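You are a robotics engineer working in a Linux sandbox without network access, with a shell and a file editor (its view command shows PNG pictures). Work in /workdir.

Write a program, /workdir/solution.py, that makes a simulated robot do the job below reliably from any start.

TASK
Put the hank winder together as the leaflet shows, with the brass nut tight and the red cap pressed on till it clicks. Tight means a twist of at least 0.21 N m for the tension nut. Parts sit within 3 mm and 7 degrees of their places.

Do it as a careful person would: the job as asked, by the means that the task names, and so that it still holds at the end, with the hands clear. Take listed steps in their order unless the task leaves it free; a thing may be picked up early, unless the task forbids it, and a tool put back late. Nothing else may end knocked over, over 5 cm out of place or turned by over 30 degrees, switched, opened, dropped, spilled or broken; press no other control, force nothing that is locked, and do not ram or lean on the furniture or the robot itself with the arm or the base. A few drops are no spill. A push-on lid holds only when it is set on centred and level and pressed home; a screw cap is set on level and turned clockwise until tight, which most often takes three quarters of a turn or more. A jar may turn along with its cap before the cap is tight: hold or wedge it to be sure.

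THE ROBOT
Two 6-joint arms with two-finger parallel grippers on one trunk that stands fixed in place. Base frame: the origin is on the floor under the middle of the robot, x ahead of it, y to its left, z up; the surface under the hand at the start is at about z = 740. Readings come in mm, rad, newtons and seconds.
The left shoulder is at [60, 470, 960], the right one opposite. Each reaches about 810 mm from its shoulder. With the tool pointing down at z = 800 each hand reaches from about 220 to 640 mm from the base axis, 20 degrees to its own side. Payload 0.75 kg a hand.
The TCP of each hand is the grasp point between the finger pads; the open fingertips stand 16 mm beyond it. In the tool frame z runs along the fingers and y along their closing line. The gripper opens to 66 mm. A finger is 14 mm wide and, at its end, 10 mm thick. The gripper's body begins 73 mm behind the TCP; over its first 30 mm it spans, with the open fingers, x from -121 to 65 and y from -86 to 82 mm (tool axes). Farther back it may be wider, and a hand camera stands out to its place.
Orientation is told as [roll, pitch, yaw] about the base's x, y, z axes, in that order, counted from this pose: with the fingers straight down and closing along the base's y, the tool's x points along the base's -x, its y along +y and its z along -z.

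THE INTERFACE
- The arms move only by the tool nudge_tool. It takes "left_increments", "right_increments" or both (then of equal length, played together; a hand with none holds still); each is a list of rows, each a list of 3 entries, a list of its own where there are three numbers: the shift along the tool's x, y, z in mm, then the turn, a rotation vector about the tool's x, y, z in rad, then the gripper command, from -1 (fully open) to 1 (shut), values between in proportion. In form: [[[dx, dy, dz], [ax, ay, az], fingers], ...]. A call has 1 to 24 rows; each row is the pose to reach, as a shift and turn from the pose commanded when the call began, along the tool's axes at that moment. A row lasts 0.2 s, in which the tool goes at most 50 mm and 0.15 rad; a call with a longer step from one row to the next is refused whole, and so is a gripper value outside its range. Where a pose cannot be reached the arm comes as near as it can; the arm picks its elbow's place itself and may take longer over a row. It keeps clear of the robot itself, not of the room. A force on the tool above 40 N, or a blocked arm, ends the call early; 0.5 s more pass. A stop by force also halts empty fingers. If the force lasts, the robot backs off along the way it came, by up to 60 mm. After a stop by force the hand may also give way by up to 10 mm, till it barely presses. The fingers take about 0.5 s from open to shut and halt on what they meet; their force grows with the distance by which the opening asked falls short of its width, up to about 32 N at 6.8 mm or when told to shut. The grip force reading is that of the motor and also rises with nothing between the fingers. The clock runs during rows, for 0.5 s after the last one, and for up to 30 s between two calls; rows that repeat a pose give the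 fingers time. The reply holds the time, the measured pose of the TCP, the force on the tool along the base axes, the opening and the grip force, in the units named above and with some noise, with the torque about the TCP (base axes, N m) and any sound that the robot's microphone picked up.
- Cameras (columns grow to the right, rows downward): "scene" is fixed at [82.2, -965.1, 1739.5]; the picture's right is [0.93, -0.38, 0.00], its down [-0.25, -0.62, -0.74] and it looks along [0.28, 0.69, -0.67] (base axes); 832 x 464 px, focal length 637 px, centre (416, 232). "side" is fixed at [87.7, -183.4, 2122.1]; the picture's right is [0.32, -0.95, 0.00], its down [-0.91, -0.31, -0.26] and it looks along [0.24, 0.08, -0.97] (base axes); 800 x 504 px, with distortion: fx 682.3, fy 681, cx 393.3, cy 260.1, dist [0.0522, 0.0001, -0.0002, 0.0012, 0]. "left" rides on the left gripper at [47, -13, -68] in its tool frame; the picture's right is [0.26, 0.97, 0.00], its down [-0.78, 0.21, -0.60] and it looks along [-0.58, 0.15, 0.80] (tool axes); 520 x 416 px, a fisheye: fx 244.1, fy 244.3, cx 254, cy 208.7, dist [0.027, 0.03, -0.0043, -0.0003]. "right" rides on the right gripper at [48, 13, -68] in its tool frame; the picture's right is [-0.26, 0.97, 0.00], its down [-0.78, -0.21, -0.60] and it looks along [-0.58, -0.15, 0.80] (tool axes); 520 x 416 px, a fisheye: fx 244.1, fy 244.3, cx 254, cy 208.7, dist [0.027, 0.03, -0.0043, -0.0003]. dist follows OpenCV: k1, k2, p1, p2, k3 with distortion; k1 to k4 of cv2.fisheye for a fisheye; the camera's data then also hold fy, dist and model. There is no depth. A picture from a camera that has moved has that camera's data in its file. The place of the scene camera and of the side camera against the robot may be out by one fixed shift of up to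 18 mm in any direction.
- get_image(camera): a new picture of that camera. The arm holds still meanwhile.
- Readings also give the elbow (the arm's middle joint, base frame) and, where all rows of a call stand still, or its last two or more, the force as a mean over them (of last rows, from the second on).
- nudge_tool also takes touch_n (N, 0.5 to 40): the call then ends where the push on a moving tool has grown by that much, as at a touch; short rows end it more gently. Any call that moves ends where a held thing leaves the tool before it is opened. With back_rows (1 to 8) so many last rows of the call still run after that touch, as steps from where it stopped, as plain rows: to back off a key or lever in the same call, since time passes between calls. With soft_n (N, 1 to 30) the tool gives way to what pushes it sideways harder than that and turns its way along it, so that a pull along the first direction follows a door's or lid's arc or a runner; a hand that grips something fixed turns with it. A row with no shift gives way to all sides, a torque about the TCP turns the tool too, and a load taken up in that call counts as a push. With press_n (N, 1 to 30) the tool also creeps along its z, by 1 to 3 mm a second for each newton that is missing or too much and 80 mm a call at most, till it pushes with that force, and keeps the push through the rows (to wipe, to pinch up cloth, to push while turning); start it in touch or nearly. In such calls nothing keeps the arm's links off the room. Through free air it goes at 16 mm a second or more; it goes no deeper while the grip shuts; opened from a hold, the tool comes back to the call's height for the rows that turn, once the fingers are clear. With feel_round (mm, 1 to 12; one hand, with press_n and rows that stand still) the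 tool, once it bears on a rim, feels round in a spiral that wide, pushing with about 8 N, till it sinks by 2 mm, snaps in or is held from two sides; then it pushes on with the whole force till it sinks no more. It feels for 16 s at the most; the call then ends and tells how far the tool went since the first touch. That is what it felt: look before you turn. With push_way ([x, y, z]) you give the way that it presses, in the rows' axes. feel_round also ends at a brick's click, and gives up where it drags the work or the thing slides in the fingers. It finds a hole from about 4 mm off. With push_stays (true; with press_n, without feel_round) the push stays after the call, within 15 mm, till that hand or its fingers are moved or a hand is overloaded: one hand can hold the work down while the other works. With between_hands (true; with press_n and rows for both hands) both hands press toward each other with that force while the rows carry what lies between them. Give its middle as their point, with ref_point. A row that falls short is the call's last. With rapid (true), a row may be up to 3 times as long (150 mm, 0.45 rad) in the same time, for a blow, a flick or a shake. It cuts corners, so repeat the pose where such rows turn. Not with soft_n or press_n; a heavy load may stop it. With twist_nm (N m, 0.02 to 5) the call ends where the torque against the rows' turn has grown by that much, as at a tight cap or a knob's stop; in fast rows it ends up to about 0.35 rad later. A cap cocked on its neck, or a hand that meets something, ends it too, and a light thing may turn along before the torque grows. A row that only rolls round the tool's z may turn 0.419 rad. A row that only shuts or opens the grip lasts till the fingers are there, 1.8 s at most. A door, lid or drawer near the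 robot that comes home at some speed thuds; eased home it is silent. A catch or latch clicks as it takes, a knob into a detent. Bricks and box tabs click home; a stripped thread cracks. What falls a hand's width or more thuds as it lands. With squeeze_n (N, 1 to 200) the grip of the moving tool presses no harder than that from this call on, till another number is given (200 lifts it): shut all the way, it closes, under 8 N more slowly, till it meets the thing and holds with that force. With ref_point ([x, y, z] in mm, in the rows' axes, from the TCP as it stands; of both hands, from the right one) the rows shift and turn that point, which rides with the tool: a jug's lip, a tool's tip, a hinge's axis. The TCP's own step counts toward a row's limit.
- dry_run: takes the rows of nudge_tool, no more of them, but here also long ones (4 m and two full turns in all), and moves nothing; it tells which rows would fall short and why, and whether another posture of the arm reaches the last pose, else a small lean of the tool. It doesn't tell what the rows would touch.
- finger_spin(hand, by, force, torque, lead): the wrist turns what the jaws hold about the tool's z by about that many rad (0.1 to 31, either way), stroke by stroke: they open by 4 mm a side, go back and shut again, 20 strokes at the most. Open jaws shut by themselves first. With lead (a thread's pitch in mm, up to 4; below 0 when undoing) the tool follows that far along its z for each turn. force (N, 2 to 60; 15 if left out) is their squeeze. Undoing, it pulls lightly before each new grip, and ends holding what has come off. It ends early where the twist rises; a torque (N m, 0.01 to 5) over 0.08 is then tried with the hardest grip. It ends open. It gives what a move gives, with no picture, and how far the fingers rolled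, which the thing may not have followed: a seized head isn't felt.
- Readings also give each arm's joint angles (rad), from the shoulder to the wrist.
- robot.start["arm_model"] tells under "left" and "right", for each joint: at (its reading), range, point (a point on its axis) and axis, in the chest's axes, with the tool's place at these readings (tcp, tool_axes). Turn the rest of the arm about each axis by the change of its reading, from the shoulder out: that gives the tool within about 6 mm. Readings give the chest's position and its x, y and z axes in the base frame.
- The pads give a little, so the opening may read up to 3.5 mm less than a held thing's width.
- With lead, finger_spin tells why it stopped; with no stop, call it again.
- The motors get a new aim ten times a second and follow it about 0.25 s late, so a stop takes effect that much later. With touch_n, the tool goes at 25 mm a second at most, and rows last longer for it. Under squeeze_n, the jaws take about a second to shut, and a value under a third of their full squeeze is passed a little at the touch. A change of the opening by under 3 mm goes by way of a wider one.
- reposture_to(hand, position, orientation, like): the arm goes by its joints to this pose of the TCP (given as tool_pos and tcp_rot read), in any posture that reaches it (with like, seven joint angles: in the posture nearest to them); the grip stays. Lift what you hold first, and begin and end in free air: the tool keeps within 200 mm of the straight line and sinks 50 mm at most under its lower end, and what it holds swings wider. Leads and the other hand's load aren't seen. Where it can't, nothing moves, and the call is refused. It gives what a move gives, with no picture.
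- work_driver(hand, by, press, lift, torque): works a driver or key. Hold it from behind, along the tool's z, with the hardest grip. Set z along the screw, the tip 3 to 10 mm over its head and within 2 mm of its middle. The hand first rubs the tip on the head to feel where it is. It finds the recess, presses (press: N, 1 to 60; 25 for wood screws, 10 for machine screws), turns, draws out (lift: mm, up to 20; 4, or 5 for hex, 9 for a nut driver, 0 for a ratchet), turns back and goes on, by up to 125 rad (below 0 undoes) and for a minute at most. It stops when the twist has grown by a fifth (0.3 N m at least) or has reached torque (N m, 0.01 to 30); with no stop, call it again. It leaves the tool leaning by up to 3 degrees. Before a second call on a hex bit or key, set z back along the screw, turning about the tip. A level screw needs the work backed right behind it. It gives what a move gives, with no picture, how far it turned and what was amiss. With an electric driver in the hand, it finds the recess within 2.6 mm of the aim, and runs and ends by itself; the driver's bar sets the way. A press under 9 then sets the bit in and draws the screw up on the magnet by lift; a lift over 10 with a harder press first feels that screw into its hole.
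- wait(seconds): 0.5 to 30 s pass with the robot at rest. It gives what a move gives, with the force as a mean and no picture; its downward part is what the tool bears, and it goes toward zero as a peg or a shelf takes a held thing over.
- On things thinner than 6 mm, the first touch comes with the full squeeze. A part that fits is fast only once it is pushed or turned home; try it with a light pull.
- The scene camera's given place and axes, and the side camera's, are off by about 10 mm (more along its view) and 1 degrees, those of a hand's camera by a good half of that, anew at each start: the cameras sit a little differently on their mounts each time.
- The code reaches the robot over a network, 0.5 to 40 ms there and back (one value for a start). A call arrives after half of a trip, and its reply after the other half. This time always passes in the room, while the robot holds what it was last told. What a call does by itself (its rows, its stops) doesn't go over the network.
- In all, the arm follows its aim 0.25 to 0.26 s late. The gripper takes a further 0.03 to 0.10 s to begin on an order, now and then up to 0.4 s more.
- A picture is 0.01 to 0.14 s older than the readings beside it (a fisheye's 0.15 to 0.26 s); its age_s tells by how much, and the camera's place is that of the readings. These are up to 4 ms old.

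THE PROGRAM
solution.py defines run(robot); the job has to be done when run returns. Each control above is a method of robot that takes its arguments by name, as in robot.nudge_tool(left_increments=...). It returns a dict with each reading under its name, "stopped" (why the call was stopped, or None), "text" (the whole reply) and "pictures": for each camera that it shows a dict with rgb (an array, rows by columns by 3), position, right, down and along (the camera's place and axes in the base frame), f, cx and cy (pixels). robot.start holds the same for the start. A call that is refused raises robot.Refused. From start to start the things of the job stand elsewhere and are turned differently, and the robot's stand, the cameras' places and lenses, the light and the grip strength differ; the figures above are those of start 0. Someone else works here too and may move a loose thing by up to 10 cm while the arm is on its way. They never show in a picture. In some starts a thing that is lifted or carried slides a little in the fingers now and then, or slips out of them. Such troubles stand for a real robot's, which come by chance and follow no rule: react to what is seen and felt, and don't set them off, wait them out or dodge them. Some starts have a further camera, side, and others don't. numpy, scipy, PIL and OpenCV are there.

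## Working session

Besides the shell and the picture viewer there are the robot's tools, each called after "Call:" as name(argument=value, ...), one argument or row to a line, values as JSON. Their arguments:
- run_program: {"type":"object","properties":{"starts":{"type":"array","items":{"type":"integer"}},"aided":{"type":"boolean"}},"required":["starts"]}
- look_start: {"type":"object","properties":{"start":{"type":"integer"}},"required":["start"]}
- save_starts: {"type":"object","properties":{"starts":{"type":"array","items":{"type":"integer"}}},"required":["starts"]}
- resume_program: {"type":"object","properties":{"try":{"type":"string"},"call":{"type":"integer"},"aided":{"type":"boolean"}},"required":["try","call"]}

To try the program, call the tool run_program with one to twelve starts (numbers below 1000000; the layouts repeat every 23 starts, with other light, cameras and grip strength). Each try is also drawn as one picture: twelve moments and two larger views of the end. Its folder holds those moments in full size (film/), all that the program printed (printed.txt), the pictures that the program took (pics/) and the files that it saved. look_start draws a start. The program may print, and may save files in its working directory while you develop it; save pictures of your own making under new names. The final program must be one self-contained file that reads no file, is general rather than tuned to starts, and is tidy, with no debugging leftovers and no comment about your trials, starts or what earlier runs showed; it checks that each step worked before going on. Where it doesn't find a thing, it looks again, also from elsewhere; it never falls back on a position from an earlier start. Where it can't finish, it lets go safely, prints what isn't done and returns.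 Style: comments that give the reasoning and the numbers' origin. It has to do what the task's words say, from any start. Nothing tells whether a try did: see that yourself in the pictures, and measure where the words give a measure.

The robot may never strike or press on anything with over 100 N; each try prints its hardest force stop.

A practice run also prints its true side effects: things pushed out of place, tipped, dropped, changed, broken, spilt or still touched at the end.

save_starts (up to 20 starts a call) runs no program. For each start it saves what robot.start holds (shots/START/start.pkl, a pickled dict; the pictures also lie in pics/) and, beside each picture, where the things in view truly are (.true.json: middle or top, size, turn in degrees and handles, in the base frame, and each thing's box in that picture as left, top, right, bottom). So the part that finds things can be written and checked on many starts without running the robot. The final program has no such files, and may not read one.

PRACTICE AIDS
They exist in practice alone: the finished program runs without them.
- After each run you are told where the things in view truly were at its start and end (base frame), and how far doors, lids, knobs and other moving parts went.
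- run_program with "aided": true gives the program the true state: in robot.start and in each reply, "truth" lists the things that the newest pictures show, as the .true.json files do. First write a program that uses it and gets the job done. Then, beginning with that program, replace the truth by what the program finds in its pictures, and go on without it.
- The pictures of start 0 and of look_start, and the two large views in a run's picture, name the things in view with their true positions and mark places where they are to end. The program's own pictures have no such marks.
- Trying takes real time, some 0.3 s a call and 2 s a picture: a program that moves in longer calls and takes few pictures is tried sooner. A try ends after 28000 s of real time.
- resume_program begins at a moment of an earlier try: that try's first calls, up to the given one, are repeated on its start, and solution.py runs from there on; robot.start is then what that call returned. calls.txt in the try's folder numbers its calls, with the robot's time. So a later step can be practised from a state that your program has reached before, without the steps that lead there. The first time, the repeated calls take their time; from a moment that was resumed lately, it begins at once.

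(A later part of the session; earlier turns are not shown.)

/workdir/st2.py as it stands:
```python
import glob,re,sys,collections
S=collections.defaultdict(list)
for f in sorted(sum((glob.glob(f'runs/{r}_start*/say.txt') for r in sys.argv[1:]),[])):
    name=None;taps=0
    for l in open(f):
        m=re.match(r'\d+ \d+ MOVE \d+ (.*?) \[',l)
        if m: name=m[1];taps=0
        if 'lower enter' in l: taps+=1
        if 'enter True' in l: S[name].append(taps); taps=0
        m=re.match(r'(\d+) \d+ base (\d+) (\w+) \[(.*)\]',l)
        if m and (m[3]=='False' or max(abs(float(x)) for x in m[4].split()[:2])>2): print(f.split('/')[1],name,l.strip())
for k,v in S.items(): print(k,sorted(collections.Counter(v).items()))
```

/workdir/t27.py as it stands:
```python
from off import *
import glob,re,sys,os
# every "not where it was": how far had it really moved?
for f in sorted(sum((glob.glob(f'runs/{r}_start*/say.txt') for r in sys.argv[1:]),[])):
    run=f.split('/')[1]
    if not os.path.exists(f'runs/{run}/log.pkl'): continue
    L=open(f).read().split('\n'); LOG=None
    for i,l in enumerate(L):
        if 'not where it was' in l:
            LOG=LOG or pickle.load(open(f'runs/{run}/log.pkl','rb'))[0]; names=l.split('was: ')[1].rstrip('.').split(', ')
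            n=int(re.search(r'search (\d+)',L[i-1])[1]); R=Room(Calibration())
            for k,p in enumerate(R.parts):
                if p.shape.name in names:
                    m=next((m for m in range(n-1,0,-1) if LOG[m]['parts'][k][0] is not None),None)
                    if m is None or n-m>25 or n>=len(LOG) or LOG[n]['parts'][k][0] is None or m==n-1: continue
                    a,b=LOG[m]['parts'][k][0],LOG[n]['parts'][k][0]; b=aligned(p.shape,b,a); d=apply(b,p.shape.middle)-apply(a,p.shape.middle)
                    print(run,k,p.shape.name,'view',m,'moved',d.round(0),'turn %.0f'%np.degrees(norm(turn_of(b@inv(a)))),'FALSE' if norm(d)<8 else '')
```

```bash
cd /workdir && cat src/g_worker.py; sed -n 1,230p src/h_task.py
```

```text
# ------------------------------------------------------------------------------------------------ moving and looking

class Worker:
    """Moves the hands about the room without touching anything, and looks at things."""

    def __init__(self, robot):
        self.calibration, self.sounds = Calibration(), []
        self.hands = [Hand(robot, side, self.calibration, self.sounds) for side in ("right", "left")]
        self.right, self.left = self.hands
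        self.room = Room(self.calibration)
        self.swept = []  # the pictures of the last sweep

    def rest_pose(self, hand):
        """Above the arm's own foot, clear of the table and of the other arm."""
        return at(SHOULDER[hand.side] + (220, 0, 70)) @ POINTING_DOWN

    def rest(self, hand):
        if norm(place_of(hand.tool) - place_of(self.rest_pose(hand))) > 60:
            self.cross(hand, self.rest_pose(hand))

    def travel(self, hand, goal):
        self.rest(self.left if hand is self.right else self.right)
        self.cross(hand, goal)

    def cross(self, hand, goal):
        """Go up as far as needed, across and down to goal."""
        heights = self.room.heights().widened(10)
        points = np.vstack([BODY, gripper_fingers(round(max(hand.opening, hand.width)))])
        if hand.load:
            points = np.vstack([points, apply(hand.load.pose, hand.load.part.shape.solid[::9])])
        pace = 22 if hand.load else 26
        for _ in range(3):
            start = hand.tool
            if norm(place_of(goal - start)[:2]) > 80:  # a tall part may have been moved into the way
                heights = Heights(np.maximum(heights.z, TALLEST))
            for rise, drop in sorted(grid(*[(0, 15, 30, 50, 75, 100, 140, 200)] * 2), key=sum):
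                over, above = at(rise * Z) @ start, at(drop * Z) @ goal
                if heights.gap(np.array([over, above]), points).min() > 10:
                    path = hand.line(above, pace, over)
                    if heights.gap(hand.tool_at(path), points).min() > 10:
                        break
            else:
                raise Trouble("no free way")
            path = [*(hand.line(over, pace) if rise else []), *path, *(hand.line(goal, pace, above) if drop else [])]
            if hand.play(path + path[-1:]):
                return
            hand.go(at(25 * Z) @ hand.tool, 10)
            pace = 14
        raise Trouble("the way is blocked")

    def look(self, hand, calibrating=False):
        view = hand.look()
        self.calibration.add(view, 45 if calibrating else 16)
        if calibrating:
            self.calibration.refine(view)
        return view

    def find_plates(self):
        """Find the base and the board from high up: once they are known, first near where they were."""
        calibration, known = self.calibration, bool(self.calibration.views)
        for attempt, (x, y) in enumerate(((400, -120), (400, -250), (340, -30), (480, -200), (420, -400), (400, -120))):
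            self.travel(self.right, at((x, y, 1050)) @ POINTING_DOWN)
            view, before = self.right.look(), (calibration.state.copy(), calibration.information)
            if known and attempt < 2:
                calibration.loosen(BASE, 15)
                calibration.loosen(BOARD, 3)
            else:
                calibration.find_plates(view)
            calibration.add(view, 45)
            if view.fixes(BASE) and (known or view.fixes(BOARD)):
                self.room.map_fixtures()
                return view
            calibration.state, calibration.information = before
        raise Trouble("the base and the parts board are not to be seen")

    def look_at_base(self, hand, slid):
        """A picture from just over the base, which may have slid by about so much since the last one."""
        self.calibration.loosen(BASE, slid)
        view = self.look(hand)
        if BASE not in view.edges:
            self.calibration.loosen(BASE, 8)
            self.calibration.add(view, 45)
        self.room.map_fixtures()
        return view

    def check_base(self, hand):
        """A picture after the hand has worked on the base. If that leaves the base's place open, it is found anew."""
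        view = self.look_at_base(hand, 2.5)
        if not view.fixes(BASE):
            self.find_plates()
            view.locate()
        return view

    def look_at(self, spot, distance, earlier=(), hands=None, varied=False):
        """Take a picture of spot with the tool distance from it, from another direction than the earlier ones.

        varied: from wrist angles unlike those of the pictures so far, which is what calibration needs.
        """
        azimuth, lean, roll = grid(np.arange(0, 360, 30), (0, 15, 30, 45), np.arange(0, 360, 30)).T * DEG
        heights = self.room.heights().widened(14)
        for back in (distance, distance + 50, distance + 100):
            poses = at(spot) @ about(Z, azimuth) @ about(Y, -lean) @ about(Z, roll) @ POINTING_DOWN @ at(-back * Z)
            options = []
            for hand in hands or self.hands:
                q = hand.joints_for(poses)
                eyes = apply(poses, np.array([[48.0, 0, -68]]))[:, 0]
                cost = (0.2 * norm(q - hand.q) + 0.5 * lean + 0.5 * np.maximum(abs(q[:, 3]) - 0.9, 0)
                        + 7 * np.maximum(STRETCHED - q[:, 2], 0))
                for view in earlier:
                    cost += 4 * np.maximum(35 * DEG - angle(eyes - spot, view.eye - spot), 0)
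                if varied:
                    used = [view.q for view in self.calibration.views if view.hand is hand] + [hand.q]
                    cost -= np.min([norm((q - other) * (1, 1, 1, 1.5, 1.5, 0.6)) for other in used], 0)
                # Until an arm is calibrated, and the parts are found, the hand keeps well above the tallest part.
                usable = (room_to_limits(q) > 0.05) & (place_of(poses)[:, 2] > (870 if varied else 0))
                options += [(cost[k], hand, poses[k]) for k in np.nonzero(usable)[0]]
            for _, hand, goal in sorted(options, key=lambda option: option[0]):
                if heights.gap(goal[None], np.vstack([BODY, gripper_fingers(OPEN)]))[0] > 18:
                    if hand.opening < OPEN:
                        hand.grip(OPEN)
                    self.travel(hand, goal)
                    return self.look(hand, varied)
        return None

    def sweep(self, varied=False):
        """Pictures of the whole work area, each hand taking the spots on its side."""
        board, base = self.room.board, self.room.base
        plan = [(self.right, base, ((0, -80), (-60, 60), (70, 100))),
                (self.right, board, ((130, -160), (130, -60), (20, -90), (-130, -140), (-110, -30), (0, 0))),
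                (self.left, board, ((-130, 150), (0, 160), (130, 160), (140, 50), (110, -60), (0, -40), (-90, -110),
                                    (-120, 40)))]
        views = [self.look_at(apply(plate, np.array([x, y, BOARD_TOP])), 150, self.swept, [hand], varied)
                 for hand, plate, spots in plan for x, y in spots]
        self.swept = [view for view in views if view]
        return self.swept

    def survey(self):
        """Find the plates from high up, calibrate both arms on them, then find the leaflet and the parts."""
        view = self.find_plates()
        self.calibration.refine(view)
        self.travel(self.left, at((380, self.room.board[1, 3] + 80, 1040)) @ POINTING_DOWN)
        views = [view, self.look(self.left, True)] + self.sweep(True)
        for view in views:
            view.locate()
        self.room.leaflet = find_leaflet(views)
        self.room.near_edge, self.room.left_edge = find_table(views, place_of(self.room.board))
        self.room.map_fixtures()
        self.room.find(self.room.parts, views)
        missing = [part for part in self.room.parts if part.pose is None]
        if missing:
            self.search(missing)

    def confirm(self, part, view):
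        """Sharpen a part's pose with a new picture. False if that picture does not show it there."""
        shape = part.shape
        for old in part.views:
            old.locate()
        views = [view] + [old for old in part.views if angle(old.eye - part.middle, view.eye - part.middle) > 15 * DEG][:3]
        spot = np.r_[part.middle[:2], apply(part.pose, shape.solid)[:, 2].min()]
        fit = self.room.fit(shape, views, np.concatenate([[part.pose], resting_poses(shape, spot)]))
        if not Fit(shape, [view], fit.pose[None], (1.5, 1.2), (0.3, 0.3, 0.3, 0.01, 0.01, 0.01)).good:
            return False
        part.pose, part.views = fit.pose, views
        return True

    def search(self, parts, spot=None):
        """Look for parts round spot, and then everywhere."""
        views = []
        if spot is not None:
            for distance in (130, 190):
                for _ in range(2):
                    views += filter(None, [self.look_at(spot, distance, views)])
                self.room.find(parts, views)
                parts = [part for part in parts if part.pose is None]
                if not parts:
                    return
        self.room.find(parts, views + self.sweep())
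# ------------------------------------------------------------------------------------------------ taking and leaving

class Handler(Worker):
    """Picks loose parts up and sets them down."""

    nut_tight = False

    def seat_of(self, part):
        """Each part rests on the one before it; the pegs go into the winding arm wherever that points."""
        shape, base, arm = part.shape, self.room.base, self.part(ARM)
        if shape is PEG:
            x = PEG_HOLE if part is self.part(PEG) else -PEG_HOLE
            T = arm.pose if arm.fitted else self.seat_of(arm).pose
            return Seat(T @ at((x, 0, ARM.height - PIN_LENGTH)) @ spins(PEG), PIN_LENGTH)
        tip, stack = next((tip, stack) for tip, stack in STACKS if shape in stack)
        z = BASE_TOP + sum(below.height for below in stack[:stack.index(shape)])
        z += NUT_THREAD if shape is NUT and not self.nut_tight else 0
        return Seat(base @ pose((shape is ARM) * 90 * DEG * Z, (tip[0], tip[1], z)) @ spins(shape), tip[2] - z)

    def part(self, shape):
        return next(part for part in self.room.parts if part.shape is shape)

    def planner(self, part):
        return Planner(self.room, self.hands, part, self.seat_of(part))

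    def in_the_way(self, part):
        """The loose part that keeps the gripper from this one: others are thought away, nearest first, till it can."""
        shoulder = min(SHOULDER.values(), key=lambda place: norm(place - part.middle))
        behind = part.middle + 70 * unit((shoulder - part.middle) * (1, 1, 0))
        others = sorted(self.room.loose(besides=part), key=lambda other: norm(other.middle - behind))
        poses = [other.pose for other in others]
        try:
            for other in others[:4]:
                other.pose = None
                if self.planner(part).plan():
                    return other, behind
        finally:
            for other, T in zip(others, poses):
                other.pose = T
        spot, part.last_seen, part.pose = part.middle, part.middle, None
        raise Trouble(f"no way to take hold of it at {spot.round()}")

    def above(self, part, tool, height):
        """The tool pose drawn back until the fingertips are height over the top of the part."""
        top = apply(part.pose, part.shape.solid)[:, 2].max()
        return at(max(top + height - apply(tool, TIPS)[2], height) * way_out(tool)) @ tool

    def lookout(self, part, tool):
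        """The tool pose drawn back until the part can be seen whole, and the wide open gripper clears its neighbours."""
        poses = np.array([self.above(part, tool, height) for height in range(24, 90, 6)])
        gaps = self.room.heights().widened(6).gap(poses, np.vstack([BODY, gripper_fingers(OPEN)]))
        return poses[np.minimum(gaps, 5).argmax()]

    def approach(self, part, away_from=None):
        """Bring a hand above the part and look; give the move that takes it from where it is seen to be."""
        move = self.planner(part).plan(None, away_from)
        for _ in range(3):
            if move is None:
                break
            hand, before = move.hand, part.pose
            self.travel(hand, self.lookout(part, move.tool))
            self.notice(self.look(hand), part)
            # The tool follows the part's middle and tilt, but not the meaningless spin of a round one.
            shift = aligned(part.shape, part.pose, before) @ inv(before)
            move.tool = shift @ move.tool
            cost = Space(self.room, part).costs(hand, move.tool[None], move.grasp.opening, picking=True)
            if norm(turn_of(shift)) < 8 * DEG and cost < np.inf:
                break
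            move = self.planner(part).plan(hand, away_from)
        return move

    def notice(self, view, part):
        """Check in a picture that the part, and those round it, are still where they were."""
        moved = [other for other in self.room.loose(besides=part) if self.room.gone(other, view)]
        if not self.confirm(part, view):
            moved.append(part)
        if moved:
            for other in moved:
                other.last_seen, other.pose = other.middle, None
            self.search(moved, moved[-1].last_seen)
            raise Trouble("not where it was: " + ", ".join(other.shape.name for other in moved))

    def straddle(self, part, move):
        """Bring the open fingers down on either side of the part."""
        hand, out = move.hand, way_out(move.tool)
        ready, close = self.above(part, move.tool, 8), at(7 * out) @ move.tool
        if norm(hand.miss(ready, BITE)[:2]) > 12 or angle(hand.tool[:3, 1], ready[:3, 1]) > 10 * DEG:
            self.travel(hand, self.lookout(part, move.tool))
        hand.opening = move.grasp.opening
        hand.go(ready)
        hand.settle(ready, BITE, 1.5)
        if hand.lower(close, BITE, 15, out) < 4:
            hand.steer(at(-2.5 * out) @ close, BITE, True)
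        if 1.8 < hand.lower(move.tool, BITE, 3, out) < hand.slack + 3:
            hand.steer(at(-2 * out) @ move.tool, BITE, True, pressing=True)
        miss = hand.miss(move.tool, BITE)
        if miss[2] > 4 or norm(miss[:2]) > 4:
            hand.go(self.lookout(part, hand.tool))
            raise Trouble("the fingers are held up")

    def take(self, part, move):
        hand, shape = move.hand, part.shape
        part.failed.append(move.tool)  # until it is lifted
        self.straddle(part, move)
        hand.grip(0, squeeze_n=200)
        self.calibration.loosen(BOARD, 0.7)
        # The opening reads about 1 mm less than the width held.
        if not move.grasp.width - 4 < hand.width < (2 * shape.radius if shape.round else move.grasp.width) + 2:
            width = hand.width
            hand.grip(min(max(move.grasp.opening, width + 10), OPEN))
            hand.go(self.lookout(part, hand.tool))
            part.last_seen, part.pose = part.middle, None
            raise Trouble(f"the fingers closed to {width} mm, not to its {move.grasp.width} mm")
        hand.load, part.pose = Load(part, move.grasp, move.tool), None
        hand.go(at(30 * Z) @ hand.tool, 7)  # straight up, out of any cup or holder
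        part.failed.clear()

    def measure(self, load, view):
        """A part's pose in the fingers, or None. They centre it and line it up, but it may slide or tilt between them.

        One picture tells depth and tilt poorly, so a pose far from the last one has to fit clearly better.
        """
        def fit(xs, zs, tilts, shift, tilt):
            x, z, tilts = grid(xs, zs, tilts).T
            guesses = at(BITE + np.c_[x, 0 * x, z]) @ about(Y, tilts * DEG) @ at(-BITE) @ load.pose
            return Fit(load.part.shape, [view], view.tool @ guesses, (4, 3, 2, 1.2, 0.8),
                       (shift, 0.5, shift, 0.015, tilt, 0.015), view.tool)

        best = fit((0, 2, -2), (0, 2, -2), [0], 1.5, 0.025)
        if best.quality < 0.6:
            far = fit(range(-14, 15, 7), range(-7, 22, 7), range(-75, 76, 15), 6, 0.3)
            best = far if far.score > 1.25 * max(best.score, 0) + 3 else best
        return aligned(load.part.shape, inv(view.tool) @ best.pose, load.pose) if best.good else None

    def hover(self, hand, seat):
        """Carry the load to above its seat and measure it there. Gives the pose in which it is to be let go."""
        load = hand.load
        for attempt in range(4):
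            tools = at(3 * Z) @ seat.poses @ load.tool
            costs = Space(self.room, load.part).costs(hand, tools, load.opening, seat.depth + 20, near=True)
            if costs.min() == np.inf:
                raise Trouble("as it lies in the fingers, it cannot be put there")
            before, choice = load.pose, costs.argmin()
            self.travel(hand, at((seat.depth + 20) * Z) @ tools[choice])
            view = self.look_at_base(hand, 0.7) if seat.final else self.look(hand)
            seen = self.measure(load, view)
            load.pose = before if seen is None else seen
            if seat.final:
                if BASE not in view.edges and attempt == 0:
                    self.find_plates()
                    seen = None
                elif load.part.shape is PEG:
                    self.follow_arm([view])
                seat = self.seat_of(load.part)
            if seen is not None and norm(turn_of(seen @ inv(before))) < 5 * DEG:
                break
        return seat.poses[choice]

    def follow_arm(self, views):
        """The fitted winding arm is free to turn on its spindle."""
        arm = self.part(ARM)
        guesses = np.concatenate([[arm.pose], self.seat_of(arm).pose @ about(Z, np.arange(-90, 90, 5) * DEG)])
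        fit = Fit(ARM, views, guesses, (4, 3, 2, 1.2, 0.8), (0.3, 0.3, 0.1, 0.001, 0.001, 0.2))
        if fit.good:
            arm.pose = aligned(ARM, fit.pose, arm.pose)
        for part in self.room.parts:
            if part.shape is PEG and part.fitted:
                part.pose = self.seat_of(part).pose

    def let_go(self, hand):
        load, hand.load = hand.load, None
        load.part.pose, load.part.views = hand.tool @ load.pose, []
        hand.grip(load.opening)
        hand.go(self.lookout(load.part, hand.tool), 9)
        hand.grip(OPEN)

    def set_down(self, hand, seat):
        load = hand.load
        tool = self.hover(hand, seat) @ load.tool
        hand.go(at(8 * Z) @ tool)
        if hand.lower(at(-9 * Z) @ tool, BITE, 2.5) > 9 + 7:
            hand.go(at(30 * Z) @ hand.tool)
            raise Trouble("something lies on the spot where it was to be set down")
        self.let_go(hand)
        self.notice(self.look(hand), load.part)

    def put_aside(self, hand):
        """After trouble: set down what the hand still holds, on a free spot or else where it came from."""
        avoid = None
        for last in (False, False, True):
            load = hand.load
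            if not hand.holding:
                break
            try:
                move = Move() if last else self.planner(load.part).relay([Move(0, hand, load)], Move(), avoid)
                avoid = move.seat and place_of(move.seat.pose)
                self.set_down(hand, move.seat or Seat(load.origin[None]))
            except Trouble as trouble:
                print(f"Setting the {load.part.shape.name} aside: {trouble}.")
        if hand.holding:
            bottom = apply(hand.tool @ hand.load.pose, hand.load.part.shape.solid)[:, 2].min()
            hand.lower(at((TABLE - bottom) * Z) @ hand.tool, BITE, 4)
            self.let_go(hand)
        if hand.load:  # it has slipped out, somewhere near here
            hand.load.part.last_seen, hand.load = np.r_[place_of(hand.tool)[:2], BOARD_TOP], None
            hand.grip(OPEN)


# ------------------------------------------------------------------------------------------------ the job

# A part goes on if it is within about 1.5 mm. Where it does not, these offsets are tried, with a picture before each ring.
TAPS = [np.vstack([0 * X, radius * spokes(count, 0.3 * count)]) for radius, count in ((1.4, 6), (2.8, 9), (4.2, 13))]
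STROKE = 2.7  # how far the wrist rolls to either side
NUT_TWIST = 0.21  # N m, as the task asks
ARM_PLAY = 1.3 * DEG  # the pegs are 65 mm out on the winding arm, so this puts them 1.5 mm off their places


class Assembler(Handler):
    def seated(self, part, T):
        """Whether a measured pose is the seat's, as far as a picture tells. A part on its spindle cannot be off sideways,
        and one that has missed it or hangs on its tip is 5 mm or more too high."""
        seat = self.seat_of(part).pose
        error = inv(seat) @ aligned(part.shape, T, seat)
        return norm(error[:2, 3]) < 5.5 and -6 < error[2, 3] < 5 and angle(axis_of(error), Z) < 12 * DEG

    def enter(self, hand, tool, depth, offsets):
        """Tap until the part sinks over its spindle or into its hole. Gives the tool pose that then has it seated."""
        mouth, probe = place_of(hand.load.pose), min(depth + 2, 9)
        for offset in offsets:
            entry = at(offset + depth * Z) @ tool
```

```bash
cd /workdir && sed -n 230,520p src/h_task.py
```

```text
            entry = at(offset + depth * Z) @ tool
            if hand.miss(entry, mouth)[2] < 10:
                hand.go(at(15 * Z) @ entry)
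            hand.settle(at(6 * Z) @ entry, mouth, 0.35)
            # The heights are good to about 2 mm, and a chamfer takes up 1 mm more.
            if hand.lower(at(-probe * Z) @ entry, mouth, 2.5) < probe - min(depth - 2.2, 6):
                return at(hand.miss(entry, mouth) * (1, 1, 0) + offset) @ tool
        return None

    def insert(self, hand):
        """Bring the load to its seat, and see that it is there and has not just slid or tilted in the fingers."""
        load = hand.load
        # A tap beside a peg's hole turns the winding arm a little, so there it looks before each one.
        for offsets in np.vstack(TAPS[:2])[:, None] if load.part.shape is PEG else TAPS:
            seat = self.seat_of(load.part)
            target = self.hover(hand, seat)
            tool = self.enter(hand, target @ load.tool, seat.depth, offsets)
            if tool is not None:
                mouth = place_of(load.pose)
                if seat.depth > 25 and hand.lower(at(7 * Z) @ tool, mouth, 12) < 7:
                    hand.steer(at(4 * Z) @ tool, mouth, True)
                hand.lower(tool, mouth, 3)
                if load.part.shape is CAP:
                    self.press(hand, tool, mouth)
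                    if self.cap_holds:
                        return
                seen = self.measure(load, self.look_at_base(hand, 1.5))
                load.pose = load.pose if seen is None else seen
                if self.seated(load.part, hand.tool @ load.pose):
                    return
            hand.go(at(15 * Z) @ hand.tool, 5)
            self.calibration.loosen(BASE, 2)
        raise Trouble("it does not go on")

    @property
    def cap_holds(self):
        """It snaps as it goes home, and pops if it comes off again."""
        return [sound for sound in self.sounds if sound in ("snap", "click", "pop")][-1:] in (["snap"], ["click"])

    def press(self, hand, tool, point):
        """Push harder and harder until the cap is heard; that takes about 10 N, and 14 mm make up to 30 N."""
        for depth in np.arange(2, 15, 2):
            if self.cap_holds or not hand.steer(at(-depth * Z) @ tool, point, True, pressing=True):
                break
        hand.play([hand.q] * 2, pressing=True)

    def press_with_fingertips(self, cap):
        hand = self.right
        tools = self.seat_of(cap).poses @ at(CAP.height * Z) @ POINTING_DOWN @ at(-TIPS)
        tool = tools[Space(self.room, cap).costs(hand, tools, 0).argmin()]
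        self.travel(hand, at(30 * Z) @ tool)
        hand.grip(0, squeeze_n=10)
        hand.settle(at(8 * Z) @ tool, TIPS, 1)
        hand.lower(tool, TIPS, 3)
        self.press(hand, tool, TIPS)
        hand.go(at(30 * Z) @ tool)
        hand.grip(OPEN)

    def screw_down(self, nut):
        """Turn the nut clockwise stroke by stroke; it runs freely for some six turns of 1.25 mm."""
        hand, (_, _, width, _, _) = self.right, HOLDS[NUT][0]
        # At this height the fingertips stay 6 mm clear of the cone, and the nut's rim is on the broad part of the pads.
        tools = self.seat_of(nut).poses @ at((17.5 - (not self.nut_tight) * NUT_THREAD) * Z) @ POINTING_DOWN
        tool = tools[abs(hand.joints_for(tools)[:, 5] + STROKE - 0.2).argmin()]
        self.travel(hand, self.above(nut, tool, 24))
        self.look_at_base(hand, 0.7)
        centre = np.r_[place_of(self.seat_of(nut).pose)[:2], tool[2, 3]]
        hand.opening = width + 14
        free, stiff = [0.05], False  # the twists of free strokes; the wrist's own friction reads as about that much
        for _ in range(20):
            # Once the nut stops, the pads roll along it and take the hand up to 10 mm aside; so it centres anew.
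            hand.settle(frame(hand.tool[:3, 0], -Z, centre), 11 * Z, 1.5)
            hand.roll(-STROKE - hand.q[5], 0.4)
            hand.settle(frame(hand.tool[:3, 0], -Z, centre), 11 * Z, 0.7)
            hand.grip(0, squeeze_n=200 if stiff else 9)
            if abs(hand.width - width) > 4:
                break
            if stiff:
                twist = self.tighten(hand) - np.clip(np.median(free), 0, 0.1)
                self.nut_tight, stiff = twist > 1.3 * NUT_TWIST, twist > 0.3 * NUT_TWIST
            else:
                # Under this light grip the pads slip at about 0.15 N m, so the stop on twist may not come.
                stiff = not hand.roll(2 * STROKE, 0.35, twist_nm=0.15) or self.twist(hand) > 0.17
                free += [] if stiff else [self.twist(hand)]
            if self.nut_tight or hand.width < width - 10:
                break
            hand.grip(width + 14)
        hand.grip(min(hand.width, width) + 14)
        hand.go(self.above(nut, hand.tool, 24), 9)
        hand.grip(OPEN)
        view = self.check_base(hand)
        if self.nut_tight and not self.seen_seated(nut, [view]):
            self.nut_tight = False
            raise Trouble("the nut has jammed before it is down on the cone")

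    def twist(self, hand):
        """The clockwise twist that the hand gives, with the wrist's own friction in it."""
        return hand.reading[hand.side + "_torque"][2]

    def tighten(self, hand):
        """Go on in small steps with the full grip, until the twist is well over what is asked, or does not come, or
        the nut begins to leave the pads. Gives the twist; one reading is off by up to 0.1 N m, so five are averaged."""
        twists, width = [0.0] * 5, hand.width
        for step in range(30):
            hand.roll(0.02, 0.03)
            twists.append(self.twist(hand))
            twist = np.mean(twists[-5:])
            if twist > 1.8 * NUT_TWIST or step > 8 and twist < 0.5 * NUT_TWIST or hand.width < width - 1.5:
                break
        return twist

    def seen_seated(self, part, views):
        """Whether the part is seen in its seat. Before it says no, it looks from two more sides."""
        shape, views = part.shape, list(views)
        for more in (True, True, False):
            if shape is PEG:
                self.follow_arm(views)
            seat = self.seat_of(part).pose
            guesses = np.concatenate([at(height * Z) @ slid(shape, seat) for height in (0, 7, 14)])
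            fit = Fit(shape, views, guesses, (4, 3, 2, 1.2), (2, 2, 3, 0.1, 0.1, 0.2))
            if fit.good and self.seated(part, fit.pose):
                return True
            if more:
                views += filter(None, [self.look_at(apply(seat, shape.middle), 90, views)])
        return False

    def search_winder(self, part):
        """A part that is nowhere on the table may have come to rest on its spindle or beside it."""
        seat, views = self.seat_of(part), []
        for _ in range(3):
            views += filter(None, [self.look_at(place_of(seat.pose) + seat.depth * Z, 120, views)])
        guesses = [at(np.outer(np.arange(0, seat.depth + 8, 7), Z)) @ seat.pose]
        guesses += [resting_poses(part.shape, place_of(seat.pose) + offset) for offset in 18 * spokes(5)]
        fit = Fit(part.shape, views, np.concatenate(guesses))
        if fit.good and fit.quality > 0.42:
            part.pose, part.views = fit.pose, views

    def locate(self, part):
        for _ in range(2):
            if part.pose is None:
                self.search([part], part.last_seen)
            if part.pose is None:
                self.search_winder(part)
        return part.pose is not None

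    def fit_on(self, hand):
        part = hand.load.part
        self.insert(hand)
        self.let_go(hand)
        view = self.check_base(hand)
        if not self.seen_seated(part, [view]):
            part.last_seen, part.pose = part.middle, None
            raise Trouble("it is not seen in its place")
        part.pose, part.fitted = self.seat_of(part).pose, True
        if part.shape is ARM:
            self.follow_arm([view])

    def install(self, part):
        """Find the part, take it, if need be by way of a free spot, and put it on; after trouble, begin again."""
        for _ in range(12):
            try:
                if not self.locate(part):
                    break
                if self.seated(part, part.pose):
                    part.pose, part.fitted = self.seat_of(part).pose, True
                    return
                moving, move = part, self.approach(part)
                if move is None:
                    moving, spot = self.in_the_way(part)
                    move = self.approach(moving, spot)
                if move is None:
                    raise Trouble(f"the {moving.shape.name} is in its way")
                self.take(moving, move)
                if not move.seat.final:
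                    self.set_down(move.hand, move.seat)
                    continue
                self.fit_on(move.hand)
                return
            except Trouble as trouble:
                print(f"The {part.shape.name}: {trouble}.")
                for hand in self.hands:
                    self.put_aside(hand)
                self.find_plates()
        raise Trouble(f"the {part.shape.name} could not be {'found' if part.pose is None else 'put on'}")

    def make_fast(self):
        """Tighten the nut and press the cap home, once they are on; a push on the winding arm can lever the cap off again."""
        for _ in range(3):
            try:
                if self.part(NUT).fitted and not self.nut_tight:
                    self.screw_down(self.part(NUT))
                if self.part(CAP).fitted and not self.cap_holds:
                    self.press_with_fingertips(self.part(CAP))
            except Trouble as trouble:
                print(f"Making the nut and the cap fast: {trouble}.")

    def arm_turn(self):
        """How far the fitted winding arm is turned out of line with the base."""
        seat = self.seat_of(self.part(ARM)).pose
        return turn_of(inv(seat) @ self.part(ARM).pose)[2]

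    def straighten(self):
        """Shut the fingers on an end of the winding arm where that should be, which turns it into line.

        The open fingers take in 10 degrees at a time. What one go has missed by, the next one allows for.
        """
        arm, bias = self.part(ARM), 0
        grasps = [[Grasp(ARM, (x, 9, OPEN, 0, 0), lean * DEG) for lean in (0, 15, -15)] for x in (70, -70)]
        for _ in range(12):
            aim = np.clip(0, self.arm_turn() - 10 * DEG, self.arm_turn() + 10 * DEG)
            moves = self.planner(arm).picks(self.seat_of(arm).pose @ about(Z, aim - bias), grasps)
            if abs(self.arm_turn()) < ARM_PLAY or not moves:
                break
            hand, tool = moves[0].hand, moves[0].tool
            self.travel(hand, self.lookout(arm, tool))
            self.straddle(arm, moves[0])
            hand.settle(tool, BITE, 0.3)
            for force in (12, 20):  # the fingers may halt at the first touch
                hand.grip(0, squeeze_n=force)
            hand.grip(OPEN)
            hand.go(at(75 * Z) @ tool)
            self.follow_arm([self.check_base(hand)])
            bias += 0.6 * np.clip(self.arm_turn() - aim, -2 * DEG, 2 * DEG) * (aim == 0)

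    def inspect(self):
        """Look at the whole winder from two sides and put right what has shifted. False if it has to look again."""
        views = []
        self.calibration.loosen(BASE, 2)
        for _ in range(2):
            views += filter(None, [self.look_at(apply(self.room.base, np.array([0, -10, 800.0])), 130, views)])
        self.room.map_fixtures()
        self.follow_arm(views)
        # The nut and the cap keep the parts under them in place.
        missing = [part for part in self.room.parts if part.shape in (GUIDE, CAP, PEG) and not self.seen_seated(part, views)]
        for part in missing:
            part.last_seen, part.pose, part.fitted = part.middle, None, False
        if missing:
            return False
        if abs(self.arm_turn()) > ARM_PLAY + 0.3 * DEG:  # two looks differ by about that much
            self.straighten()
            return False
        return True

    def assemble(self):
        self.survey()
        for _ in range(4):
            for part in self.room.parts:
                if not part.fitted:
                    self.install(part)
                    self.make_fast()
            if self.inspect():
                break
            self.make_fast()
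        else:
            raise Trouble("the last check of the winder keeps failing")
        if not self.nut_tight or not self.cap_holds:
            raise Trouble("the cap has not clicked" if self.nut_tight else "the nut has not come tight")


def run(robot):
    job = Assembler(robot)
    try:
        job.assemble()
        print("The winder is put together.")
    except Trouble as trouble:
        missing = [part.shape.name for part in job.room.parts if not part.fitted]
        print(f"Not done: {trouble}. Not on the winder: {', '.join(missing) or 'nothing'}.")
    for hand in job.hands:
        try:
            job.rest(hand)
        except Trouble as trouble:
            print(f"The {hand.side} hand is not back at rest: {trouble}.")
```

```bash
cd /workdir && cat s.sh e.sh tr.sh dbg.py; ls runs/018_start11; for s in 11 21 22; do echo "== $s"; cat runs/018_start$s/printed.txt | head -60; done
```

```text
#!/bin/bash
# s.sh run [from] [to]: compact say log
grep -E '^[0-9]+ [0-9]+ |Error|File' runs/$1/say.txt | awk -v a=${2:-0} -v b=${3:-99999} '($1+0>=a && $1+0<=b) || /Error|File/' | sed 's/\.\( \|\]\)/\1/g; s/  */ /g; s/\[ /[/g; s/ \]/]/g; s/; the commanded pose is now the measured one//g' | cut -c1-${4:-150}
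#!/bin/bash
# events only
./s.sh $1 ${2:-0} ${3:-99999} ${4:-140} | grep -v -E ' lower | miss | took | enter True calls ([0-9]|1[0-9]) | held [0-9]+ \[[^]]*\] *$| SEEN [a-z ]+ [0-9]+ *$' | sed 's/ fr \[.*//' | awk '!/inhand/ || /NONE/ || ($NF>5 || $NF<-5)'
#!/bin/bash
awk -v a=$2 -v b=$3 '$1+0>=a && $1+0<=b' runs/$1/trace.txt | sed 's/  */ /g; s/\[ /[/g; s/ \]/]/g; s/; the commanded pose is now the measured one//g; s/(the readings[^)]*)//' | cut -c1-${4:-200}
import pickle,time,traceback,builtins
np.set_printoptions(precision=1,suppress=True,linewidth=170)
LIMIT=2600; import resource
LOG=[]; CALLS=[]; EXTRA={'calls':CALLS}; NOW={'t':0,'n':0}; JOB=[]
_say=open('say.txt','w'); _tr=open('trace.txt','w')
def say(*a): builtins.print('%d %.0f'%(NOW['n'],NOW['t']),*a,file=_say,flush=True)
def print(*a,**k):
    if 'file' not in k: say('PRINT',*a)
    if 'file' in k or re.match('The winder is|Not done|CRASH|pics',str(a[0])): builtins.print(*a,**k)
_look=Hand.look
def look(self):
    v=_look(self); d={k:getattr(v,k) for k in('q','width','focal','centre','dist','read_mount','white')}; d.update(png=cv2.imencode('.jpg',v.raw,[cv2.IMWRITE_JPEG_QUALITY,99,cv2.IMWRITE_JPEG_SAMPLING_FACTOR,cv2.IMWRITE_JPEG_SAMPLING_FACTOR_444])[1],side=self.side,tag=EXTRA.get('tag',''),truth=self.reading.get('truth'),time=self.reading['time'],state=self.calibration.state.copy(),load=self.load and (self.load.part.shape.name,self.load.tool,self.load.pose),call=NOW['n'],parts=[(p.pose,p.fitted) for p in JOB[0].room.parts]); v.n=len(LOG); v.log=d; LOG.append(d); return v
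Hand.look=look
def save(job): r=job.room; EXTRA['room']=(r.leaflet,r.near_edge,r.left_edge); pickle.dump((LOG,job.calibration.state,EXTRA),open('log.pkl','wb'))
def deg(a): return np.round(np.degrees(a),1)
def desc(T,shape): return '%s %s tilt %.0f'%(shape.name,apply(T,shape.middle).round(1),np.degrees(angle(axis_of(T),Z))) if T is not None else shape.name+' NONE'
class Spy:
    def __init__(s,r): s.r=r; s.start=r.start; s.Refused=r.Refused
    def __getattr__(s,name):
        def call(**k):
            o=getattr(s.r,name)(**k); NOW['n']+=1
            if name=='get_image':
                if 'heard' in o.get('text',''): say('! image heard')
                return o
            if o['time']>LIMIT: raise SystemError('time limit')
            NOW['t']=o['time']; side=k.get('hand') or ('left' if 'left_increments' in k else 'right')
            rows=k.get(side+'_increments',[]); extra=[l for l in o['text'].split('\n') if not re.match(r'(left_|right_|time|chest|\w+ joints allow|stops so far)',l)]
            print(NOW['n'],'%.1f'%o['time'],side[0],len(rows),{a:b for a,b in k.items() if 'incr' not in a} or '',np.array(o[side+'_tool_pos']),'F',np.array(o[side+'_ft_force']),'w',o[side+'_width'],'q',np.array2string(np.array(o[side+'_joint angles'])[[0,1,3,4,5,6]],precision=2),' '.join(extra)[:300],file=_tr,flush=True)
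            if o['stopped'] or 'heard' in o['text'] or 'out of reach' in o['text']: say('!',side[0],re.sub(r'stopped in row|\(\w+ hand\)|\(the readings.*?\)|; the commanded.*?one','',' '.join(extra))[:120])
            return o
        return call
def wrap(cls,name,after=None,before=None):
    f=getattr(cls,name)
    def g(self,*a,**k):
        b=before(self,*a,**k) if before else None; n=NOW['n']; r=f(self,*a,**k)
        if after: after(self,r,b,NOW['n']-n,*a,**k)
        return r
    setattr(cls,name,g)
F=lambda h:np.array(h.reading[h.side+'_ft_force'])
wrap(Worker,'__init__',lambda s,*a:JOB.append(s))
wrap(Worker,'survey',lambda s,*a:say('survey',len(LOG),'leaflet',s.room.leaflet is not None and place_of(s.room.leaflet),'missing',[p.shape.name for p in s.room.parts if p.pose is None]))
wrap(Worker,'search',lambda s,r,b,n,parts,*a:say('search',len(LOG),[desc(p.pose,p.shape) for p in parts]))
wrap(Worker,'find_plates',lambda s,*a:say('plates',s.calibration.state[30:]))
wrap(Worker,'look_at_base',lambda s,r,b,*a:(BASE not in r.edges or norm(s.calibration.state[33:35]-b[33:35])>1) and say('base',r.n,BASE in r.edges,(s.calibration.state-b)[33:]*(1,1,57.3)),lambda s,*a:s.calibration.state.copy())
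wrap(Handler,'take',lambda s,r,b,n,p,m:say('took w',m.hand.width),lambda s,p,m:say('MOVE',len(LOG)-1,desc(p.pose,p.shape),m.hand.side[0],'lean %.0f z %.0f'%(np.degrees(np.arctan2(-m.grasp.tool[0,2]-m.grasp.tool[1,2],-m.grasp.tool[2,2])),apply(m.grasp.tool,BITE)[2]),'cost %.1f'%m.cost,'final' if m.seat.final else 'relay tilt %.0f'%np.degrees(angle(axis_of(m.seat.pose),Z))))
wrap(Handler,'straddle',lambda s,r,b,n,p,m:say(' miss',m.hand.miss(m.tool,BITE)))
def _m(s,r,b,n,l,v):
    v.log['seen']=r; v.log['by']=_caller()
    if r is None: return say(' inhand',v.n,'NONE')
    d=r@inv(l.pose); e=place_of(v.tool@r-s.seat_of(l.part).pose); say(' inhand',v.n,apply(d,BITE)-BITE,'tilt',deg(turn_of(d)[1]),'err %s'%e if norm(e)<15 else '')
wrap(Handler,'measure',_m)
import inspect as _i
def _caller(): return _i.currentframe().f_back.f_back.f_back.f_code.co_name
wrap(Hand,'lower',lambda h,r,b,n,g,p,step,*a:_caller()!='straddle' and say('  lower',_caller(),step,'from',b,'to',h.miss(g,p),'F %.0f'%F(h)[2]),lambda h,g,p,*a:h.miss(g,p))
wrap(Assembler,'seen_seated',lambda s,r,b,n,p,v:say('SEEN' if r else 'NOT SEEN',p.shape.name,v[0].n,'+%d'%n if n else ''))
wrap(Assembler,'enter',lambda s,r,b,n,h,*a:say(' enter',r is not None,'calls',n,'fr',h.friction))
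wrap(Assembler,'seated',lambda s,r,b,n,p,T:_caller()=='insert' and say(' held',len(LOG)-1,place_of(T-s.seat_of(p).pose),'' if r else 'DOUBT'))
wrap(Assembler,'search_winder',lambda s,r,b,n,p:say('on winder',len(LOG),desc(p.pose,p.shape)))
wrap(Assembler,'press_with_fingertips',lambda s,*a:say('FINGERTIPS',s.cap_holds))
TW=[]
wrap(Assembler,'twist',lambda s,r,*a:TW.append(round(r*100)))
wrap(Assembler,'screw_down',lambda s,*a:(say('screw',s.nut_tight,TW),TW.clear()))
wrap(Assembler,'tighten',lambda s,r,b,n,h:TW.append('=%.2f w %.1f %.1f'%(r,b,h.width)),lambda s,h:(TW.append('T'),h.width)[1])
wrap(Assembler,'press',lambda s,r,b,n,h,t,p:say(' press',n,s.cap_holds,h.miss(t,p)))
wrap(Assembler,'straighten',lambda s,*a:say('STRAIGHTENED'))
wrap(Handler,'follow_arm',lambda s,*a:say(' arm',deg(turn_of(inv(s.seat_of(s.part(ARM)).pose)@s.part(ARM).pose)[2]),place_of(inv(s.seat_of(s.part(ARM)).pose)@s.part(ARM).pose)))
_run=run
def run(robot):
    try: _run(Spy(robot))
    except Exception: say(traceback.format_exc()); print('CRASH')
    finally:
        save(JOB[0]); print('pics',len(LOG),'cpu %.0f'%time.process_time(),'mem',resource.getrusage(0).ru_maxrss//1024,'fitted',sum(p.fitted for p in JOB[0].room.parts))
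calls.txt
film
film.png
log.pkl
pics
printed.txt
say.txt
solution.py
trace.txt
== 11
Not done: the peg could not be found. Not on the winder: peg.
pics 149 cpu 63 mem 662 fitted 9
== 21
Not done: the winding arm could not be found. Not on the winder: winding arm, red cap, peg, peg.
pics 118 cpu 49 mem 305 fitted 6
== 22
Not done: the bush could not be put on. Not on the winder: bush, winding arm, red cap, peg, peg.
pics 96 cpu 47 mem 303 fitted 5
```

```bash
cd /workdir && python st2.py 018; python t27.py 018; for s in 18 19 20 23 25 32 35 36 40; do echo "== $s"; cat runs/018_start$s/printed.txt | head -20; done
```

```text
cork washer [(1, 10), (2, 1), (3, 1)]
spool [(1, 11), (2, 1)]
cone [(1, 8), (2, 2), (3, 2)]
nut [(1, 12)]
line guide [(1, 10), (2, 1), (8, 1)]
bush [(1, 11)]
winding arm [(1, 6), (2, 2), (4, 2)]
red cap [(1, 9), (3, 1)]
peg [(1, 18), (2, 1)]
018_start11 4 line guide view 48 moved [0. 2. 0.] turn 27 FALSE
018_start11 6 winding arm view 63 moved [ 4.  6. -1.] turn 1 FALSE
018_start18 4 line guide view 47 moved [0. 0. 0.] turn 1 FALSE
018_start18 9 peg view 78 moved [-25.  -5. -24.] turn 94 
018_start20 4 line guide view 53 moved [-0.  1. -0.] turn 2 FALSE
018_start21 9 peg view 57 moved [ -7. -66. -33.] turn 93 
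018_start21 4 line guide view 70 moved [-0. -0. -0.] turn 8 FALSE
018_start22 5 bush view 48 moved [ 0. -0.  0.] turn 2 FALSE
018_start22 5 bush view 52 moved [-0. -0.  0.] turn 1 FALSE
018_start22 5 bush view 56 moved [-0.  0. -0.] turn 2 FALSE
018_start22 5 bush view 60 moved [0. 0. 0.] turn 1 FALSE
018_start22 5 bush view 64 moved [-0. -0.  0.] turn 1 FALSE
018_start22 5 bush view 68 moved [ 0. -0.  0.] turn 0 FALSE
018_start22 5 bush view 72 moved [ 0.  0. -0.] turn 1 FALSE
018_start22 5 bush view 76 moved [-0.  0.  0.] turn 2 FALSE
018_start22 5 bush view 80 moved [-0.  0.  0.] turn 0 FALSE
018_start22 5 bush view 84 moved [ 0. -0. -0.] turn 1 FALSE
018_start22 5 bush view 88 moved [-0.  0. -0.] turn 0 FALSE
018_start22 5 bush view 92 moved [-0. -0. -0.] turn 0 FALSE
018_start32 3 nut view 40 moved [22. 21.  0.] turn 0 
018_start36 3 nut view 54 moved [-3.  1. -0.] turn 0 FALSE
018_start36 4 line guide view 64 moved [-6. -0. -0.] turn 69 FALSE
018_start36 5 bush view 76 moved [ 1.  0. -1.] turn 3 FALSE
018_start36 5 bush view 80 moved [ 0. -0. -0.] turn 0 FALSE
018_start36 6 winding arm view 91 moved [ 3. -8. -6.] turn 27 
== 18
The winder is put together.
pics 105 cpu 46 mem 299 fitted 10
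== 19
The winder is put together.
pics 83 cpu 42 mem 302 fitted 10
== 20
The winder is put together.
pics 102 cpu 49 mem 296 fitted 10
== 23
The winder is put together.
pics 81 cpu 39 mem 296 fitted 10
== 25
The winder is put together.
pics 81 cpu 39 mem 300 fitted 10
== 32
The winder is put together.
pics 95 cpu 49 mem 303 fitted 10
== 35
The winder is put together.
pics 85 cpu 38 mem 284 fitted 10
== 36
The winder is put together.
pics 121 cpu 53 mem 352 fitted 10
== 40
The winder is put together.
pics 88 cpu 43 mem 295 fitted 10
```

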